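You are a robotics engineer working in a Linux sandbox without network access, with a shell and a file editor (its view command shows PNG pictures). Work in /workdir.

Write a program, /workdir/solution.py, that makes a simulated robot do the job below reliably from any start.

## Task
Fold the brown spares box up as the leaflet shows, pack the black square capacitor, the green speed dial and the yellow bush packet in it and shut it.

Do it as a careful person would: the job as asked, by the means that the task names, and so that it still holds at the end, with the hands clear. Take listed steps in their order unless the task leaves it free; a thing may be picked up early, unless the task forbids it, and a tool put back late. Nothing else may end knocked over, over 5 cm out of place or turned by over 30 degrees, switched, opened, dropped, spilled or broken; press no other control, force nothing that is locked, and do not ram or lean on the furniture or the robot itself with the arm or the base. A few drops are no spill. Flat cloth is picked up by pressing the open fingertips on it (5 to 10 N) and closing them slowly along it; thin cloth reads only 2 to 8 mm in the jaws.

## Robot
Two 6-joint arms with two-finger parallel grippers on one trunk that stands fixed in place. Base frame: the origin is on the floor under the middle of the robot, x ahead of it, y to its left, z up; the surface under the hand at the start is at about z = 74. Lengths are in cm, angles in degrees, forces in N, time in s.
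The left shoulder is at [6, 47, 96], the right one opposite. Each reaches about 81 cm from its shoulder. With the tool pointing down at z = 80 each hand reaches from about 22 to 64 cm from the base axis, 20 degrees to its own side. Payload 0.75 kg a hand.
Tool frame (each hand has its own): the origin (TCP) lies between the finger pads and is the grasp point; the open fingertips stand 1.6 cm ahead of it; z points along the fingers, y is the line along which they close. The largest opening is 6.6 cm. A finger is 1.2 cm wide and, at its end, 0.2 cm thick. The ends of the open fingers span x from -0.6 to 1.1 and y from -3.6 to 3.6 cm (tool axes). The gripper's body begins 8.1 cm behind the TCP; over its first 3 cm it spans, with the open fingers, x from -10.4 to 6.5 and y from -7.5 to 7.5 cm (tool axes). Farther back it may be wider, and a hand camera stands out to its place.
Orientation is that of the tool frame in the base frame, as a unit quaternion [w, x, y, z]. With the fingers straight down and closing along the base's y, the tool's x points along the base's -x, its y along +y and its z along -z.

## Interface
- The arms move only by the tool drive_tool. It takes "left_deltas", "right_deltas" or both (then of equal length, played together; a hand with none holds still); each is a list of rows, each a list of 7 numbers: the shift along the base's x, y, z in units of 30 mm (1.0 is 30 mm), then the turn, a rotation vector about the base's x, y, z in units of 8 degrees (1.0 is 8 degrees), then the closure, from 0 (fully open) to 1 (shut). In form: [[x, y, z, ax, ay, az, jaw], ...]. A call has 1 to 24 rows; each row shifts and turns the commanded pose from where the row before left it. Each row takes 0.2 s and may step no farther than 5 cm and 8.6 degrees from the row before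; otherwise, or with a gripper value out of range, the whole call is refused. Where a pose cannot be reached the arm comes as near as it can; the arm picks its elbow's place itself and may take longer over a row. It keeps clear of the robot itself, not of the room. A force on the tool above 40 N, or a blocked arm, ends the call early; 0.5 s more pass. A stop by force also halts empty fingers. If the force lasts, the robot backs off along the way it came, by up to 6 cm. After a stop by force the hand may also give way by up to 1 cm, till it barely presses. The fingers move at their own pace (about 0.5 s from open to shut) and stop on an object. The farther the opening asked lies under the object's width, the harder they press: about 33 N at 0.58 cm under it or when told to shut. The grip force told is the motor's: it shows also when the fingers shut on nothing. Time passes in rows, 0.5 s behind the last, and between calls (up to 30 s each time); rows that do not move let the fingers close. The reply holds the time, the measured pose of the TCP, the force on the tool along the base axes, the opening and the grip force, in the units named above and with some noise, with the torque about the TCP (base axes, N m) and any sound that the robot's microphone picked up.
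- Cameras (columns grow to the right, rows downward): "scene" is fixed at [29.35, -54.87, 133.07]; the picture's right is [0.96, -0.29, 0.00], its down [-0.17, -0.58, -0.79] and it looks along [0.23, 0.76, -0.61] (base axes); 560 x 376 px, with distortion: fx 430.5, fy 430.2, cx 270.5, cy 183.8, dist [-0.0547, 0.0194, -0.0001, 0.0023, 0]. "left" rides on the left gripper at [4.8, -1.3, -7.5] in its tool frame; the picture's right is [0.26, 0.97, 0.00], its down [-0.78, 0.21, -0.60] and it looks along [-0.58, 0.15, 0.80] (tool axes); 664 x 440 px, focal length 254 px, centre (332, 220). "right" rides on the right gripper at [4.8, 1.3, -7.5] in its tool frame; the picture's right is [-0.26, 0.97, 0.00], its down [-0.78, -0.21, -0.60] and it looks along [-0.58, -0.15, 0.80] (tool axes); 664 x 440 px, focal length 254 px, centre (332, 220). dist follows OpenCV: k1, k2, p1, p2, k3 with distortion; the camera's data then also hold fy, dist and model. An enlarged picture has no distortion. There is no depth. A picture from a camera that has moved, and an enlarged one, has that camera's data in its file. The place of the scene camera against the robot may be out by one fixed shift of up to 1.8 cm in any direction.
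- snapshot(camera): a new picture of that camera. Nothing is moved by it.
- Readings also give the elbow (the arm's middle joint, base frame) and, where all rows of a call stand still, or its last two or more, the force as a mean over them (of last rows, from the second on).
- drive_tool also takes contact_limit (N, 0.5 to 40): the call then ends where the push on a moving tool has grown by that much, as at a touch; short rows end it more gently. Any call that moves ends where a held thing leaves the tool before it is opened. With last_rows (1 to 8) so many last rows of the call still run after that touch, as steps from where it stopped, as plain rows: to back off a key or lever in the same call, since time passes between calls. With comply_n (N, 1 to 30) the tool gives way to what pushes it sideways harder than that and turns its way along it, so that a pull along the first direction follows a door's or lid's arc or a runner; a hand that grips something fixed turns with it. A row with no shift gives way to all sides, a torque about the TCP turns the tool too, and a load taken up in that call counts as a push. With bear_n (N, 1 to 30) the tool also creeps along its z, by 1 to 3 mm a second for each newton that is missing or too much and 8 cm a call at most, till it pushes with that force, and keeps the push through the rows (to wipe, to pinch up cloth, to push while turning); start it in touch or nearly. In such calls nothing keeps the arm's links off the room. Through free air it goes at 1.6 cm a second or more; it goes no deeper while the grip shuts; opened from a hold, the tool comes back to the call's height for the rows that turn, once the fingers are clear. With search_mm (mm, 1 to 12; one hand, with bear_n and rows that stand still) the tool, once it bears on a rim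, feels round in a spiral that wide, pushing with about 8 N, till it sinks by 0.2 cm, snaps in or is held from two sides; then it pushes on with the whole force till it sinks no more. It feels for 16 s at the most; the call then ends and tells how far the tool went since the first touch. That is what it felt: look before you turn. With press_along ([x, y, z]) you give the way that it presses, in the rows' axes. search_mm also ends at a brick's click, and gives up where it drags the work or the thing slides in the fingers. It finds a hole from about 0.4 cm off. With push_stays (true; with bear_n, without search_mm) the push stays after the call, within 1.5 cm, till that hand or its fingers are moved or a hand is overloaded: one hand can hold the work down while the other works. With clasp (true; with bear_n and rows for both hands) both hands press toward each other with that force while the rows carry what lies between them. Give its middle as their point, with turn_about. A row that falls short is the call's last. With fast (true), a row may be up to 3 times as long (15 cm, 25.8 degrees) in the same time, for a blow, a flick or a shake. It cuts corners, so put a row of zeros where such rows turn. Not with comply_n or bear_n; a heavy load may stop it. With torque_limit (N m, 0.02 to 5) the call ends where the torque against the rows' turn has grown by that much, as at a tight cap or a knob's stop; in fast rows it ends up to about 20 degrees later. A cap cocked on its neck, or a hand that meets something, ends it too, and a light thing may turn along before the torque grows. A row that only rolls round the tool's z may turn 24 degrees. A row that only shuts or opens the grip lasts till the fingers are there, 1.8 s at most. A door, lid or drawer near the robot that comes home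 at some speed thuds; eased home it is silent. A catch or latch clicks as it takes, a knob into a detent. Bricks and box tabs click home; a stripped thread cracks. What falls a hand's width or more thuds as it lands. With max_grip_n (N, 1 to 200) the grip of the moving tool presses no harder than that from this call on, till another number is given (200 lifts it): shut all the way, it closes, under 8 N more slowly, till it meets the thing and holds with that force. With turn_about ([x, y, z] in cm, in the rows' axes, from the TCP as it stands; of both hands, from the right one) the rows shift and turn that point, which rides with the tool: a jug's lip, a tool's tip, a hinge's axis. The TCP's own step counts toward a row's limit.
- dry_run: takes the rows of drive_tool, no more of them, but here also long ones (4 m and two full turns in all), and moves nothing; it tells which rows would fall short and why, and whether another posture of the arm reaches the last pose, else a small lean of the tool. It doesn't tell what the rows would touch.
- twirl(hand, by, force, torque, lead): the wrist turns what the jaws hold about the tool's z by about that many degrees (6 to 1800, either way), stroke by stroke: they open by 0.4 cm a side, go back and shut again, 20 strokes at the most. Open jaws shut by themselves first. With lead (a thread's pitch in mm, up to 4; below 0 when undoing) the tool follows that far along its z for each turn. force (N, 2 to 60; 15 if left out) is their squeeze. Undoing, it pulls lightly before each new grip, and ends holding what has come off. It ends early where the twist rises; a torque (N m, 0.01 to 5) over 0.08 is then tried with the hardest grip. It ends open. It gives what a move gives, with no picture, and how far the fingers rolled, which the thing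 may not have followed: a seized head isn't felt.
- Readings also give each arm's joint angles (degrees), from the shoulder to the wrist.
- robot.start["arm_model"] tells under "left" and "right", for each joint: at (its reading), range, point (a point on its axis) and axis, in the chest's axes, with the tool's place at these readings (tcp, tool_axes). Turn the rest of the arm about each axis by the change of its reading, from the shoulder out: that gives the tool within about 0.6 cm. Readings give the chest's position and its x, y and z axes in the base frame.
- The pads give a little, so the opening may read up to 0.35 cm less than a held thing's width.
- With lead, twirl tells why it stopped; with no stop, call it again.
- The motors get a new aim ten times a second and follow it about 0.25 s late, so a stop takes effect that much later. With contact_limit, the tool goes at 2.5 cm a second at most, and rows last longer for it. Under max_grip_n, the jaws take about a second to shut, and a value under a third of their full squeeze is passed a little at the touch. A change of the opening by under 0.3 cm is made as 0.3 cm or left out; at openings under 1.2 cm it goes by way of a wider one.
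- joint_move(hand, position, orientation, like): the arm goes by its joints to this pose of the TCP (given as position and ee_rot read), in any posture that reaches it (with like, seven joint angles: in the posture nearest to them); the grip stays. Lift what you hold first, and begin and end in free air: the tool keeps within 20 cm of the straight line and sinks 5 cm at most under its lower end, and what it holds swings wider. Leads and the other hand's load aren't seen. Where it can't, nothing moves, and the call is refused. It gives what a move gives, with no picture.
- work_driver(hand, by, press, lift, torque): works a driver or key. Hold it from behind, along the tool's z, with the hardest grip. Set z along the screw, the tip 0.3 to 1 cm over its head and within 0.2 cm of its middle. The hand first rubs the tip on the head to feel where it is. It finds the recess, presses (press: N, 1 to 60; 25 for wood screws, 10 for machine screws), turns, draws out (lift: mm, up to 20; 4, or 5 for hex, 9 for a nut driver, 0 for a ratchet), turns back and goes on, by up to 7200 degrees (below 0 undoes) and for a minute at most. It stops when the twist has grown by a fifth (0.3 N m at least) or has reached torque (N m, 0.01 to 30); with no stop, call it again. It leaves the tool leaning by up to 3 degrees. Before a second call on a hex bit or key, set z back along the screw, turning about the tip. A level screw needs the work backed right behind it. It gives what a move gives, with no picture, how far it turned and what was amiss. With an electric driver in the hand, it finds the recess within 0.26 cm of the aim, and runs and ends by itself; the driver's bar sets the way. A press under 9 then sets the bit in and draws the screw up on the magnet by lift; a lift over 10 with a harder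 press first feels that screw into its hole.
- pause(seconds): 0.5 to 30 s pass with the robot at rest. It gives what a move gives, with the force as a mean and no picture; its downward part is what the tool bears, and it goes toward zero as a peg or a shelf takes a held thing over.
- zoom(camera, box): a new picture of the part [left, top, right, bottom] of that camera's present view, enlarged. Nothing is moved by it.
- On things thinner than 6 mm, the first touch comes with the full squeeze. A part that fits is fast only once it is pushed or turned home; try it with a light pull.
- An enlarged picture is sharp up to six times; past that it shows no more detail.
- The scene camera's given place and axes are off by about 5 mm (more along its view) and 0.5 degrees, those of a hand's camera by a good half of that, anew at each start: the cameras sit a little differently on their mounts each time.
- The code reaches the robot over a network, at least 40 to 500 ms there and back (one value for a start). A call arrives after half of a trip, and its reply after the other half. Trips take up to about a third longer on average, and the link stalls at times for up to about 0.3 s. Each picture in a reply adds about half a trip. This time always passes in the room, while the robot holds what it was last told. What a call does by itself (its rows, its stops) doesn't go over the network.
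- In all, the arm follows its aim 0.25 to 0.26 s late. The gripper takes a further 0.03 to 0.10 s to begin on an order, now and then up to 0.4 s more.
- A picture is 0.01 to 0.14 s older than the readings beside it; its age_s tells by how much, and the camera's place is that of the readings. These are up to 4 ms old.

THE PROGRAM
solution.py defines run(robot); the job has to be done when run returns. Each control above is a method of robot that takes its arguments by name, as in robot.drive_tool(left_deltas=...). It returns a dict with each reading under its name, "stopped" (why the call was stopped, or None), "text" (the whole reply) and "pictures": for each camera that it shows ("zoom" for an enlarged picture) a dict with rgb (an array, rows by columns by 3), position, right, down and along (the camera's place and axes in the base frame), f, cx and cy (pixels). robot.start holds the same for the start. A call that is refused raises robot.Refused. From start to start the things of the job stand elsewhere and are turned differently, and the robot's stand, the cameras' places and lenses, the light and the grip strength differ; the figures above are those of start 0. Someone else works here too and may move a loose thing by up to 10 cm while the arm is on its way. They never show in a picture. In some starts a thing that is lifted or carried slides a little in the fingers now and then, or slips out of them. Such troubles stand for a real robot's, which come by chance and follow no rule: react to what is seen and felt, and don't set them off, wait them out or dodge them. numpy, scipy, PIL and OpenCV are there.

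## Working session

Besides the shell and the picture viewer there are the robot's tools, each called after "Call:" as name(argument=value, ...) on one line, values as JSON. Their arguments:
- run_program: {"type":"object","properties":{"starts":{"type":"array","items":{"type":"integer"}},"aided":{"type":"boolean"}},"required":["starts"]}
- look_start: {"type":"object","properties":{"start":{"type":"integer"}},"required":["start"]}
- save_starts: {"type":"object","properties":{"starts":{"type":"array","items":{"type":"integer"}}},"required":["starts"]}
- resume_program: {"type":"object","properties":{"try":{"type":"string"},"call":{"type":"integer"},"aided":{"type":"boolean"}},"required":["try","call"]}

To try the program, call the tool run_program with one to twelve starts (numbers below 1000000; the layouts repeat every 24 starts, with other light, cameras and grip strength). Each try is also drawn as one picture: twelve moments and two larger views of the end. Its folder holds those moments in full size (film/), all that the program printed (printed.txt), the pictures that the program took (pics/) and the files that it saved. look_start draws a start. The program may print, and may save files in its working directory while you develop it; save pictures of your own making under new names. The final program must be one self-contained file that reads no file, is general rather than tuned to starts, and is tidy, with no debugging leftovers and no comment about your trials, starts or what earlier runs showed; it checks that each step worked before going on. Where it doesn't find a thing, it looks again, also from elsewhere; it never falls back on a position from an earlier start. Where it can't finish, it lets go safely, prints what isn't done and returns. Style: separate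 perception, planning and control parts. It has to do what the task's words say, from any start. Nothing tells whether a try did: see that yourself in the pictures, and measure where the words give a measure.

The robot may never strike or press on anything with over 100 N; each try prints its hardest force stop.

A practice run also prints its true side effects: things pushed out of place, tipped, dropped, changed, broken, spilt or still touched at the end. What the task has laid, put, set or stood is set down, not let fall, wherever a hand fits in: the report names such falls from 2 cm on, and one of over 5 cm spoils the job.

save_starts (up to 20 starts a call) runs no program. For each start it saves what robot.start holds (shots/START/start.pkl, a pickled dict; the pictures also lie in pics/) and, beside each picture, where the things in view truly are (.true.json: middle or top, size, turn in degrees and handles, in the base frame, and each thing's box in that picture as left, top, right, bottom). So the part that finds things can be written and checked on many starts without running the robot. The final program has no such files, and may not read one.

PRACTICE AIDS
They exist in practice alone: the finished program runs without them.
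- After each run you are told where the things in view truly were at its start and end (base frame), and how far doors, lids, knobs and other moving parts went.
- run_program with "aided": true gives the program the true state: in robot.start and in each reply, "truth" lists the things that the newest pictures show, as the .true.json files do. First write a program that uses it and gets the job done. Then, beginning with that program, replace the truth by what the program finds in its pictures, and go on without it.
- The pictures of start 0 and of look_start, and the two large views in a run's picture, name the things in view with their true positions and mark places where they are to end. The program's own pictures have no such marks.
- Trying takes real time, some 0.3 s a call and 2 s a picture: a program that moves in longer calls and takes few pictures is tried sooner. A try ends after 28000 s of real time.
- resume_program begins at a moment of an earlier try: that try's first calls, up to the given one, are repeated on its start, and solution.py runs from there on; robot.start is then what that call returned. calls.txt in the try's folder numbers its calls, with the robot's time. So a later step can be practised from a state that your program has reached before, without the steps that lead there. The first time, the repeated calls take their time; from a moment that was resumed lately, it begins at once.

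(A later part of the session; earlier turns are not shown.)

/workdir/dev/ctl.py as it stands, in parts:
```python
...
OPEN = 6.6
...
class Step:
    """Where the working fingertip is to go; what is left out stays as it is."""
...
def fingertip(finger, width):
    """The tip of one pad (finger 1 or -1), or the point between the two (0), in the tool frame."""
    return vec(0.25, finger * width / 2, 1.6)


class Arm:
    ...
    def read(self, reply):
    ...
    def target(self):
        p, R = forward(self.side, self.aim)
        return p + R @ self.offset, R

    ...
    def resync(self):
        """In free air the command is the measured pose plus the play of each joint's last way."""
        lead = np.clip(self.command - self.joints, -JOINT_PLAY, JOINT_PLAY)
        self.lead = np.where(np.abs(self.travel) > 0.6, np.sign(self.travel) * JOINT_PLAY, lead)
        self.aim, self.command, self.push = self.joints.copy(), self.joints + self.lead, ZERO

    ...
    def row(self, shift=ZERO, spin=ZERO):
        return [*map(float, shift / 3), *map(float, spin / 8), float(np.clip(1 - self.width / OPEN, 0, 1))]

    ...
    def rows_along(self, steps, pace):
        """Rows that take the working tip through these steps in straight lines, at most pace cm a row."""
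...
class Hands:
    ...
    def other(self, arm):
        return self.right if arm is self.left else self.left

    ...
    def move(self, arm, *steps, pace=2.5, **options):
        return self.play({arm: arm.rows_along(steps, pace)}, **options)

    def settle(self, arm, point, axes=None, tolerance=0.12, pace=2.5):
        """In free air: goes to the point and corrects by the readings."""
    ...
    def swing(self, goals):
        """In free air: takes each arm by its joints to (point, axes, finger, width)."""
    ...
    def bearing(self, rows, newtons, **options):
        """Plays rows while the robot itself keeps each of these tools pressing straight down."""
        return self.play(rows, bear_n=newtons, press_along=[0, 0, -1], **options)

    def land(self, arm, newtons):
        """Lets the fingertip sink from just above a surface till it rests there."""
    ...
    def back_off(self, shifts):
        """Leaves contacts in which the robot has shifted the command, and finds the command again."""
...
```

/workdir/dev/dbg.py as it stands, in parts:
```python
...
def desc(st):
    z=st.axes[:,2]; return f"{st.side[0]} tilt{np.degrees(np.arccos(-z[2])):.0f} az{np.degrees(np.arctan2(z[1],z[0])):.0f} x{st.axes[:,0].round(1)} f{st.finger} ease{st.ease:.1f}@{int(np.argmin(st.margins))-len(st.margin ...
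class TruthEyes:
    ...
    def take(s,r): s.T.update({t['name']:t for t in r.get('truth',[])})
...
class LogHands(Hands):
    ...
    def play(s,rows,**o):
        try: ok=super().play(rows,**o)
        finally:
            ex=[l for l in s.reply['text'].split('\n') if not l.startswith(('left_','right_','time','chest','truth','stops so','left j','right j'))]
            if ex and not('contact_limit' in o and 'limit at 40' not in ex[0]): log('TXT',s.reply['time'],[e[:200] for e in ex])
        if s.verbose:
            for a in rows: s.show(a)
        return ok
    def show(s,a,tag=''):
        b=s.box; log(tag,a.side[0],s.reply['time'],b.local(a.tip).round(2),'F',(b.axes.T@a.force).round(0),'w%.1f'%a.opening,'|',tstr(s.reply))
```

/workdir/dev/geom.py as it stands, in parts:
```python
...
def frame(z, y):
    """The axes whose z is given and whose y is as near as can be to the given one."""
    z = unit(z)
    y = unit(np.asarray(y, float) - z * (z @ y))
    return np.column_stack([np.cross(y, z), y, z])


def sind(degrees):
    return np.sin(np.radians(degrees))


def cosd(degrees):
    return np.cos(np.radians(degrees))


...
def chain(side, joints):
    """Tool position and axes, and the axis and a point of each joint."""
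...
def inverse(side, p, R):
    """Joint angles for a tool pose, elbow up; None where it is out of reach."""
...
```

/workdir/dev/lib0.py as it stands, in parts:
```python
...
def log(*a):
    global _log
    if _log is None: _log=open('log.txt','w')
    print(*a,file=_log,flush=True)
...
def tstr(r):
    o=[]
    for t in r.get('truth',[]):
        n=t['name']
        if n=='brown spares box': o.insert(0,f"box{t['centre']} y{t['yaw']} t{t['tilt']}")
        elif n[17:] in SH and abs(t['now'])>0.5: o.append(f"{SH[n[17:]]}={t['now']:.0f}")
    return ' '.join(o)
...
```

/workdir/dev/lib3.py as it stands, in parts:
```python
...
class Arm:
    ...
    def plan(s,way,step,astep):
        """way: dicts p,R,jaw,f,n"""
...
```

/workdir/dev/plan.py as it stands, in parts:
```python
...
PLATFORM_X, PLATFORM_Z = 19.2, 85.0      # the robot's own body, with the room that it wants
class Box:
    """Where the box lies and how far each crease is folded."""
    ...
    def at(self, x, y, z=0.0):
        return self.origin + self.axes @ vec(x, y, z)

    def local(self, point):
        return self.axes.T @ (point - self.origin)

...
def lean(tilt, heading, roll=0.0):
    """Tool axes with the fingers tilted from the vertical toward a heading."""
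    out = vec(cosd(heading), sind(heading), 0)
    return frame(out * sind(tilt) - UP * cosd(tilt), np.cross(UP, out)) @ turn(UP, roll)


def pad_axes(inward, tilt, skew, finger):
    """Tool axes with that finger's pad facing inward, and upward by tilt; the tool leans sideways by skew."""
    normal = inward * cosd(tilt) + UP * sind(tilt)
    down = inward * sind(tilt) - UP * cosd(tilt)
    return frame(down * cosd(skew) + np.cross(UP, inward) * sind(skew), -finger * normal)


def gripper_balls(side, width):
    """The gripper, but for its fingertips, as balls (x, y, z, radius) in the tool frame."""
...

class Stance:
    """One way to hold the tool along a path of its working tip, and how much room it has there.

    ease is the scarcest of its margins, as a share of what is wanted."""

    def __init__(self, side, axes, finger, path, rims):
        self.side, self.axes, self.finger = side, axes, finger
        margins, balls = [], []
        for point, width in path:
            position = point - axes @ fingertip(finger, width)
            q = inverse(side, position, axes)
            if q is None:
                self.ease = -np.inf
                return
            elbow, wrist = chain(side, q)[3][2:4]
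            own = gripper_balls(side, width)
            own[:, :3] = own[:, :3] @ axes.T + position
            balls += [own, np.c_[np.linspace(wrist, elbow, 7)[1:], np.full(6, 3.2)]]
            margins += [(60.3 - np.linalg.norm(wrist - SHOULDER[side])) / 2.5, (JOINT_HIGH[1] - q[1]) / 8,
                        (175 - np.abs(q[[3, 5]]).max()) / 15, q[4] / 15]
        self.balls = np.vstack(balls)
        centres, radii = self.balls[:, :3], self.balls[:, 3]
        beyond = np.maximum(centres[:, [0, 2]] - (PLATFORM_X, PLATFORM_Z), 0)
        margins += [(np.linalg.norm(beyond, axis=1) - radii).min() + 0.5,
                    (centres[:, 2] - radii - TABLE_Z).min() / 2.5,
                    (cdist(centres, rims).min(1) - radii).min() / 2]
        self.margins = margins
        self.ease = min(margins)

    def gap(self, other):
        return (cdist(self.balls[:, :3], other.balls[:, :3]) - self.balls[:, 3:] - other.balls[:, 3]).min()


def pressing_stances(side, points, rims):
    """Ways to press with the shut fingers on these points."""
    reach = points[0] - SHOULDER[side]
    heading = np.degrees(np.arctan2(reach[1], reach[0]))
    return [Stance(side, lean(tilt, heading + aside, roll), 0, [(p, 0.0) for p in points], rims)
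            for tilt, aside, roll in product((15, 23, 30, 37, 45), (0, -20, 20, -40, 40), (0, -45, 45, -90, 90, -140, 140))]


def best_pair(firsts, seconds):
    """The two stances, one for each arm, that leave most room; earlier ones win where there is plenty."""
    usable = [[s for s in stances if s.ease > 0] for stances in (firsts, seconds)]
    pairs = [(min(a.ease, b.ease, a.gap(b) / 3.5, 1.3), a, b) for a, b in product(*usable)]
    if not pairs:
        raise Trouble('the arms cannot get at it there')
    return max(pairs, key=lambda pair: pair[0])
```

```bash
cd /workdir
python3 - <<'E'
s=open('/workdir/dev/plan.py').read()
a=s.index("class Stance:"); b=s.index("    def gap(")
s=s[:a]+'''class Stance:
    """One way to take a fingertip through some steps, and how much room the arm has on it.

    ease is the scarcest of its margins, as a share of what is wanted."""

    def __init__(self, side, finger, steps, rims):
        self.side, self.finger, self.steps, self.axes = side, finger, steps, steps[0].axes
        margins, balls = [], []
        for step in steps[::max(1, len(steps) // 4)] + steps[-1:]:
            position = step.point - step.axes @ fingertip(finger, step.width)
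            q = inverse(side, position, step.axes)
            if q is None:
                self.ease = -np.inf
                return
            elbow, wrist = chain(side, q)[3][2:4]
            own = gripper_balls(side, step.width)
            own[:, :3] = own[:, :3] @ step.axes.T + position
            balls += [own, np.c_[np.linspace(wrist, elbow, 7)[1:], np.full(6, 3.2)]]
            margins += [(60.3 - np.linalg.norm(wrist - SHOULDER[side])) / 2.5, (JOINT_HIGH[1] - q[1]) / 8,
                        (175 - np.abs(q[[3, 5]]).max()) / 15, q[4] / 15]
        self.balls = np.vstack(balls)
        centres, radii = self.balls[:, :3], self.balls[:, 3]
        beyond = np.maximum(centres[:, [0, 2]] - (PLATFORM_X, PLATFORM_Z), 0)
        margins += [(np.linalg.norm(beyond, axis=1) - radii).min() + 0.5,
                    (centres[:, 2] - radii - TABLE_Z).min() / 2.5,
                    (cdist(centres, rims).min(1) - radii).min() / 2]
        self.margins = margins
        self.ease = min(margins)

'''+s[b:]
s=s.replace("Stance(side, lean(tilt, heading + aside, roll), 0, [(p, 0.0) for p in points], rims)","Stance(side, 0, [Step(p, lean(tilt, heading + aside, roll), 0.0) for p in points], rims)")
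s=s.replace("for step in steps[::max(1, len(steps) // 4)] + steps[-1:]:","for step in steps[:-1:max(1, len(steps) // 4)] + steps[-1:]:")
open('/workdir/dev/plan.py','w').write(s)
E
cat > dev/job.py <<'E'
from dbg import *

PARK = {'left': (vec(34, 30, 100), lean(10, -35)), 'right': (vec(34, -16, 100), lean(10, 45))}
ASIDE = {'left': vec(0, 9, 7), 'right': vec(0, -9, 7)}
OTHER = {'left': 'right', 'right': 'left'}

@dataclass
class Fold:
    """A panel that is lifted off the table and folded over. Places are in the box frame."""
    name: str
    inward: np.ndarray
    width: float
    pry_at: tuple
    crease_at: tuple
    hold_at: tuple
    worker: str
    tilts: tuple
    limit: float

FOLDS = {f.name: f for f in (
    Fold('far side', -X, 5.25, (HALF, -2), (HALF, 5), (-5, -5), 'left', (12,), 135),
    Fold('near side', X, 5.25, (-HALF, -2), (-HALF, 5), (5, -5), 'left', (10,), 135),
    Fold('inner', Y, 5.15, (0, -13.8), (0, -13.8), (0, 4), 'right', (20,), 60),
    Fold('far wing', -X, 4.42, (WING_X, 20), (WING_X, 24), (-5.5, 16.5), 'left', (12,), 170),
    Fold('near wing', X, 4.42, (-WING_X, 20), (-WING_X, 23), (2, 16.5), 'left', (10, 20), 170),
    Fold('flap', -Y, 4.49, (-1, FLAP_Y), (3, FLAP_Y), (-3, 16.5), 'left', (25,), 170),
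)}
SKEWS = (0, 12, -12, 24, -24)

def arc_point(box, fold, at, angle):
    """Where the pad's tip is when it holds the panel at this angle."""
    hinge, inward = box.at(*at, CARD / 2), box.axes @ fold.inward
    out = -inward * cosd(angle) + UP * sind(angle)
    if angle <= 90:
        return hinge + out * fold.width - UP * min(1.3, fold.width * sind(angle)) - inward * 0.15
    return hinge + out * (fold.width - 1.3) + (-inward * sind(angle) - UP * cosd(angle)) * 0.25

def plan_fold(box, fold):
    inward = box.axes @ fold.inward
    path = [arc_point(box, fold, fold.pry_at, 0) - inward * 1.2, arc_point(box, fold, fold.pry_at, 70),
            arc_point(box, fold, fold.crease_at, 30) - inward * 1.5, arc_point(box, fold, fold.crease_at, fold.limit)]
    rims = box.rims([n for n in PANELS if fold.name in (n, PANELS[n][0])])
    workers = [Stance(fold.worker, finger, [Step(p, pad_axes(inward, tilt, skew, finger), OPEN) for p in path], rims)
               for tilt, skew, finger in product(fold.tilts, SKEWS, (1, -1))]
    return best_pair(workers, pressing_stances(OTHER[fold.worker], [box.at(*fold.hold_at, CARD)], box.rims()))

def ear_steps(box, name, skew, finger):
    """One finger sweeps the ear round till it lies against its side wall; the other ends behind that wall."""
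    s, e = (1 if 'far' in name else -1), (1 if 'back' in name else -1)
    wall = box.angles[PANELS[name][0]]
    hinge = vec(s * (HALF + 4 * cosd(wall)), e * EAR_Y, 2.4)
    axes = pad_axes(box.axes @ X * s, 0, skew, finger)
    first = min(box.angles[name], 70) - 20
    steps = []
    for angle in np.linspace(first, 160, int((160 - first) / 12) + 2):
        along, outside = vec(-s * sind(angle), e * cosd(angle), 0), vec(s * cosd(angle), e * sind(angle), 0)
        point = hinge + along * 4 + outside * np.interp(angle, (100, 180), (1.1, 0.2))
        steps.append(Step(box.at(*point), axes, np.interp(angle, (-10, 60, 110, 170), (0, OPEN, OPEN, 3.5))))
    return steps + [Step(box.at(s * (HALF - 0.5), e * (EAR_Y - 4), 2.4), axes, 0.6, rows=6)]

def plan_ear(box, name):
    side, e = ('left', 1) if 'back' in name else ('right', -1)
    rims = box.rims([name])
    workers = [Stance(side, finger, ear_steps(box, name, skew, finger), rims) for skew, finger in product(SKEWS, (1, -1))]
    s = 1 if 'far' in name else -1
    holders = [st for y in (3, 11) for st in pressing_stances(OTHER[side], [box.at(-s * 2, -e * y, CARD)], rims)]
    return best_pair(workers, holders)

# the leading fingertip's way that rolls the front wall up and the inner wall over: y from the wall's foot, z, tilt, opening
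ROLL = ((-12.0, 1.1, 32, 0), (-10.2, 1.5, 32, 0), (-8.5, 3.4, 28, 0), (-6.3, 5.4, 20, 0), (-4.0, 6.7, 12, 2), (0.0, 7.4, 4, 5),
        (2.6, 7.0, 0, OPEN), (3.9, 5.7, 0, OPEN), (3.8, 4.3, 0, OPEN), (3.2, 3.2, 0, 4.6), (2.0, 2.3, 0, 2.8), (0.9, 2.0, 0, 1.2))

def plan_roll(box):
    rims = box.rims(['front', 'top', 'inner'])
    inward = box.axes @ Y
    workers = []
    for x, skew, finger in product((-3.5,), SKEWS, (1, -1)):
        steps = [Step(box.at(x, y - HALF, z), pad_axes(inward, tilt, skew, -finger), width) for y, z, tilt, width in ROLL]
        workers.append(Stance('right', finger, steps, rims))
    return best_pair(workers, [st for x in (0, 3) for st in pressing_stances('left', [box.at(x, 4, CARD)], rims)])

class Job:
    def __init__(s, robot):
        s.robot = robot; s.hands = LogHands(robot); s.eyes = TruthEyes(robot); s.look()
        s.left, s.right = s.hands.left, s.hands.right

    def look(s, cams=('scene',)):
        s.eyes.take(s.hands.reply); s.box = s.hands.box = s.eyes.look(cams); log('LOOK', s.hands.reply['time'], s.box)

    def park(s, *arms):
        s.hands.swing({a: (*PARK[a.side], 0, OPEN) for a in arms or (s.left, s.right)})

    def approach(s, stance, point, width):
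        h = s.hands; arm = h.arms[stance.side]
        above = vec(*point[:2], TABLE_Z + 9)
        h.swing({arm: (above + ASIDE[arm.side], stance.axes, stance.finger, width)})
        h.move(arm, Step(above), Step(point + UP * 1.0), pace=3)
        h.settle(arm, point, tolerance=0.2)
        return arm

    def alight(s, stance, point):
        h = s.hands
        arm = s.approach(stance, point + UP * 0.9, stance.steps[0].width)
        h.move(arm, Step(point + UP * 0.3, rows=3))
        h.land(arm, 3)
        return arm

    def hold(s, stance, brace=ZERO, newtons=26):
        h = s.hands; arm = s.alight(stance, stance.steps[0].point)
        h.move(arm, Step(push=-UP * newtons * 0.7, rows=3))
        h.bearing({arm: arm.rows_along([Step(push=arm.push + brace, rows=6)], 1)}, newtons, push_stays=True); h.show(arm, 'hold')
        return arm

    def withdraw(s, *arms):
        above = {a: vec(*a.tip[:2], max(a.tip[2], TABLE_Z + 9)) for a in arms}
        s.hands.play({a: a.rows_along([Step(p), Step(p + ASIDE[a.side])], 3) for a, p in above.items()})

    def lift(s, *arms):
        s.hands.back_off({a: UP * 4 for a in arms})
        s.withdraw(*arms)

    def finish(s, holder):
        s.withdraw(s.hands.other(holder)); s.lift(holder); s.park(); s.look(('scene', 'left', 'right'))

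    def shift_box(s, x, y):
        h, box = s.hands, s.box
        spots = {s.right: (0, -2 if box.angles['inner'] > 5 else -11.5, CARD), s.left: (0, 19, CARD)}
        goal = Box(x, y, box.yaw - np.clip(box.yaw, -28, 28), box.angles)
        options = [pressing_stances(arm.side, [box.at(*p), goal.at(*p)], box.rims()) for arm, p in spots.items()]
        sc, *stances = best_pair(*[[o for o in op if o.ease > 1.0][:12] or op for op in options]); log('shift', round(sc, 2), *map(desc, stances))
        for stance in stances:
            s.alight(stance, stance.steps[0].point)
        N = 14
        h.bearing({a: a.rows_along([Step(push=-UP * N * 0.6, rows=6)], 1) for a in spots}, N)
        ends = {arm: goal.at(*box.local(arm.tip)) for arm in spots}
        for _ in range(4):
            lag = {a: (end - a.tip) * vec(1, 1, 0) for a, end in ends.items()}
            most = max(map(np.linalg.norm, lag.values()))
            if most < 0.6: break
            h.bearing({a: a.rows_along([Step(a.target[0] + v * 0.1, push=(0.5 * v / most - 0.6 * UP) * N, rows=4), Step(a.target[0] + v, rows=int(most / 0.4) + 2)], 1) for a, v in lag.items()}, N)
        h.bearing({a: a.rows_along([Step(push=-UP * N * 0.6, rows=3)], 1) for a in spots}, N)
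        s.lift(*spots)

    def place(s, x, y):
        for _ in range(4):
            if np.linalg.norm(s.box.origin[:2] - (x, y)) < 1.3 and abs(s.box.yaw) < 4: return
            s.shift_box(x, y); s.park(); s.look()

    def pry(s, fold, stance, N=19):
        h, box = s.hands, s.box
        hinge, inward = box.at(*fold.pry_at), box.axes @ fold.inward
        arm = s.alight(stance, hinge - inward * (fold.width + 1.2))
        for i in range(6):
            before = arm.tip
            h.bearing({arm: arm.rows_along([Step(arm.target[0] + inward * 0.6, rows=3)], 1)}, 2)
            if i and (arm.tip - before) @ inward < 0.25: break
        for i in range(3):
            before = arm.tip
            level = arm.target[0][2]
            h.bearing({arm: arm.rows_along([Step(vec(*arm.tip[:2], level), push=inward * N, rows=4)], 1)}, 2)
            if (arm.tip - before) @ inward < 0.3: break
        h.show(arm, 'load%d' % i)
        pivot, sag, load, asked, o = arm.tip + inward * fold.width, arm.target[0][2] - arm.tip[2], N, 0, []
        for k in range(16):
            ray = arm.tip - pivot
            angle, radius = np.degrees(np.arctan2(ray[2], -ray @ inward)), np.hypot(ray[2], ray @ inward)
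            out = -inward * cosd(angle) + UP * sind(angle)
            o.append(f"{angle:.0f}/{radius:.1f}/{arm.force @ out:.0f}/{load:.0f}")
            if angle > 55 or radius < fold.width - 1.8: break
            load = np.clip(load + 0.5 * (N - arm.force @ out), 8, 30)
            asked = min(asked + 6, angle + 20)
            ahead = -inward * cosd(asked) + UP * sind(asked)
            lifting = (inward * sind(angle) + UP * cosd(angle)) * min(5, 1 + angle / 5)
            h.move(arm, Step(pivot + ahead * radius + UP * sag, push=lifting - out * load, rows=2))
        log(*o); h.show(arm, 'top')
        h.back_off({arm: -inward * 4})

    def crease(s, fold, stance, dwell):
        h, box = s.hands, s.box; arm = h.arms[stance.side]
        inward = box.axes @ fold.inward
        tip = lambda a: arc_point(box, fold, fold.crease_at, a)
        angle = max(box.angles[fold.name], 28)
        start = tip(angle) - inward * 1.5
        if arm.tip[2] > TABLE_Z + 12: s.approach(stance, start, OPEN)
        else:
            h.move(arm, Step(vec(*arm.tip[:2], TABLE_Z + 7)), Step(vec(*start[:2], TABLE_Z + 7)))
            h.settle(arm, start)
        def step(a):
            return Step(tip(a), push=(inward * sind(a) + UP * cosd(a)) * np.interp(a, (angle, 170), (1, 8)))
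        h.move(arm, *[step(a) for a in np.arange(angle + 5, fold.limit, 7)], step(fold.limit), pace=0.7); h.show(arm, 'arc')
        h.bearing({arm: [arm.row()] * 8}, 14, push_stays=True); h.show(arm, 'flat')
        if dwell: log(tstr(s.robot.pause(seconds=dwell)))
        h.move(arm, *[step(a) for a in np.arange(fold.limit - 10, 85, -10)], Step(tip(80) - inward * 1.5, push=ZERO), pace=1)
        h.back_off({arm: UP * 4})

    def fold(s, name, dwell=0):
        fold = FOLDS[name]
        sc, worker, holder = plan_fold(s.box, fold); log(name, round(sc, 2), desc(worker), desc(holder))
        arm = s.hold(holder, -7 * s.box.axes @ fold.inward)
        s.look()
        for _ in range(2):
            if s.box.angles[name] < (8 if name == 'inner' else 18):
                s.pry(fold, worker); s.look(('scene', worker.side))
        if s.box.angles[name] > 18 and name != 'inner':
            s.crease(fold, worker, dwell)
        s.finish(arm)

    def ear(s, name):
        h = s.hands
        sc, worker, holder = plan_ear(s.box, name); log(name, round(sc, 2), desc(worker), desc(holder))
        held = s.hold(holder, newtons=20)
        steps = worker.steps
        arm = s.approach(worker, steps[0].point, steps[0].width)
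        h.move(arm, *steps[1:9], pace=0.7); h.show(arm, 'mid')
        h.move(arm, *steps[9:-1], pace=0.7); h.show(arm, 'end')
        h.move(arm, steps[-1], Step(rows=3), pace=0.7); h.show(arm, 'pinch')
        h.move(arm, *steps[-2:-9:-1], pace=1); arm.resync()
        s.finish(held)

    def roll(s):
        h = s.hands
        sc, worker, holder = plan_roll(s.box); log('roll', round(sc, 2), desc(worker), desc(holder))
        held = s.hold(holder, newtons=20)
        steps = worker.steps
        arm = s.approach(worker, steps[0].point, steps[0].width)
        for st in steps[1:]:
            h.move(arm, st, pace=0.5); h.show(arm, 'roll')
        h.move(arm, Step(width=0.4, rows=5)); h.show(arm, 'squeeze'); s.robot.snapshot(camera='right')
        h.move(arm, Step(arm.tip + s.box.axes @ Y * 1.5, width=4, rows=4)); arm.resync()
        s.finish(held)
E
cat > dev/t.py <<'E'
from job import *
S={'far side':85,'near side':85}; E={**S,**{n:90 for n in PANELS if n.endswith('ear')}}
def pr(n,f,*a):
    try: sc,w,h=f(*a); print(n,a[0].origin[:2],round(sc,2),desc(w),desc(h),h.steps[0].point[:2],round(w.gap(h),1))
    except Trouble as e: print(n,e)
for o in((41.5,10),(40,6),(40,2)):
  for n in('far back ear','near back ear'): pr(n,plan_ear,Box(*o,0,S),n)
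  for n in('far front ear','near front ear'): pr(n,plan_ear,Box(*o,0,{**S,'far back ear':90,'near back ear':90}),n)
for o in((41,10),(36,9),(36,6)):
  pr('inner',plan_fold,Box(*o,0,E),FOLDS['inner']); pr('roll',plan_roll,Box(*o,0,E))
E
cd dev; python3 t.py
```

```text
far back ear [41.5 10. ] 0.74 l tilt0 az0 x[-0.  1.  0.] f-1 ease0.7@-1 r tilt15 az58 x[0.9 0.3 0.2] f0 ease1.0@-6 [39.5  7. ] 3.5
near back ear [41.5 10. ] 0.74 l tilt0 az-0 x[ 0.  1. -0.] f1 ease0.7@-1 r tilt23 az75 x[-1.   0.3 -0. ] f0 ease0.8@-6 [43.5  7. ] 2.7
far front ear the arms cannot get at it there
near front ear [41.5 10. ] 0.69 r tilt12 az90 x[-0.  -1.  -0.2] f-1 ease0.7@-1 l tilt15 az-62 x[-0.9 -0.5 -0. ] f0 ease1.0@-1 [43.5 13. ] 3.5
far back ear [40.  6.] 0.74 l tilt0 az0 x[-0.  1.  0.] f-1 ease0.7@-1 r tilt15 az57 x[0.9 0.3 0.2] f0 ease1.7@-2 [38.  3.] 3.5
near back ear [40.  6.] 0.74 l tilt0 az-0 x[ 0.  1. -0.] f1 ease0.7@-1 r tilt15 az74 x[-1.   0.3 -0. ] f0 ease1.4@-6 [42.  3.] 2.7
far front ear [40.  6.] 0.53 r tilt24 az90 x[ 0.  -0.9 -0.4] f1 ease0.5@-1 l tilt15 az-50 x[-1.   0.1 -0.2] f0 ease0.9@-1 [38.  9.] 2.7
near front ear [40.  6.] 0.74 r tilt0 az-0 x[ 0. -1.  0.] f-1 ease0.7@-1 l tilt23 az-67 x[-0.9 -0.4 -0. ] f0 ease0.7@-1 [42.  9.] 2.6
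far back ear [40.  2.] 0.69 l tilt12 az-90 x[ 0.   1.  -0.2] f-1 ease0.7@-1 r tilt15 az55 x[ 0.2 -1.  -0.2] f0 ease1.4@-1 [38. -1.] 3.2
near back ear [40.  2.] 0.74 l tilt0 az-0 x[ 0.  1. -0.] f1 ease0.7@-1 r tilt15 az72 x[-1.   0.3 -0. ] f0 ease1.7@-2 [42. -1.] 2.6
far front ear [40.  2.] 0.66 r tilt12 az90 x[-0.   1.   0.2] f-1 ease0.7@-1 l tilt15 az-53 x[-1.   0.1 -0.2] f0 ease0.9@-1 [38.  5.] 3.4
near front ear [40.  2.] 0.74 r tilt0 az-0 x[ 0. -1.  0.] f-1 ease0.7@-1 l tilt15 az-69 x[-0.9 -0.4 -0. ] f0 ease0.9@-1 [42.  5.] 2.6
inner [41. 10.] 1.16 r tilt20 az90 x[1. 0. 0.] f1 ease1.4@-17 l tilt15 az-3 x[-0.1 -1.  -0. ] f0 ease1.2@-1 [41. 14.] 7.1
roll [41. 10.] 0.63 r tilt34 az68 x[-1.   0.1 -0.2] f1 ease0.6@-1 l tilt15 az-43 x[ 0.1 -1.   0.2] f0 ease0.9@-1 [41. 14.] 2.6
inner [36.  9.] 1.16 r tilt20 az90 x[1. 0. 0.] f1 ease1.4@-17 l tilt15 az-9 x[ 0.1  1.  -0. ] f0 ease1.2@-1 [36. 13.] 4.2
roll [36.  9.] 0.79 r tilt34 az112 x[-1.  -0.1  0.2] f1 ease0.9@-1 l tilt15 az-89 x[ 0.7 -0.7  0.2] f0 ease0.8@-1 [36. 13.] 2.8
inner [36.  6.] 1.16 r tilt20 az90 x[-1.  0.  0.] f-1 ease1.6@-2 l tilt15 az-11 x[ 0.2  1.  -0. ] f0 ease1.2@-1 [36. 10.] 4.7
roll [36.  6.] 0.82 r tilt34 az112 x[-1.  -0.1  0.2] f1 ease0.9@-1 l tilt15 az-91 x[ 0.6 -0.8  0.2] f0 ease0.8@-1 [36. 10.] 2.9
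```

```bash
cd /workdir; cat solution.py; wc -l dev/*.py
```

```text
import sys; sys.path.insert(0,'/workdir/dev')
from job import *
def run(robot):
    j=Job(robot)
    j.place(35,10)
    j.fold('far side')
    j.place(41.5,10)
    j.fold('near side')
   50 dev/chk.py
  207 dev/ctl.py
   29 dev/dbg.py
   16 dev/e1.py
   21 dev/e10.py
   40 dev/e11.py
   16 dev/e12.py
   20 dev/e13.py
   20 dev/e14.py
   12 dev/e15.py
   20 dev/e2.py
   30 dev/e3.py
   30 dev/e4.py
   30 dev/e5.py
   22 dev/e6.py
   32 dev/e7.py
   29 dev/e8.py
   20 dev/e9.py
   24 dev/geo.py
  162 dev/geom.py
  230 dev/job.py
   39 dev/kin.py
   13 dev/lay.py
   63 dev/lib0.py
   81 dev/lib1.py
   38 dev/lib2.py
  153 dev/lib3.py
   12 dev/mont.py
   38 dev/opt.py
  103 dev/plan.py
   10 dev/t.py
   14 dev/vis0.py
 1624 total
```

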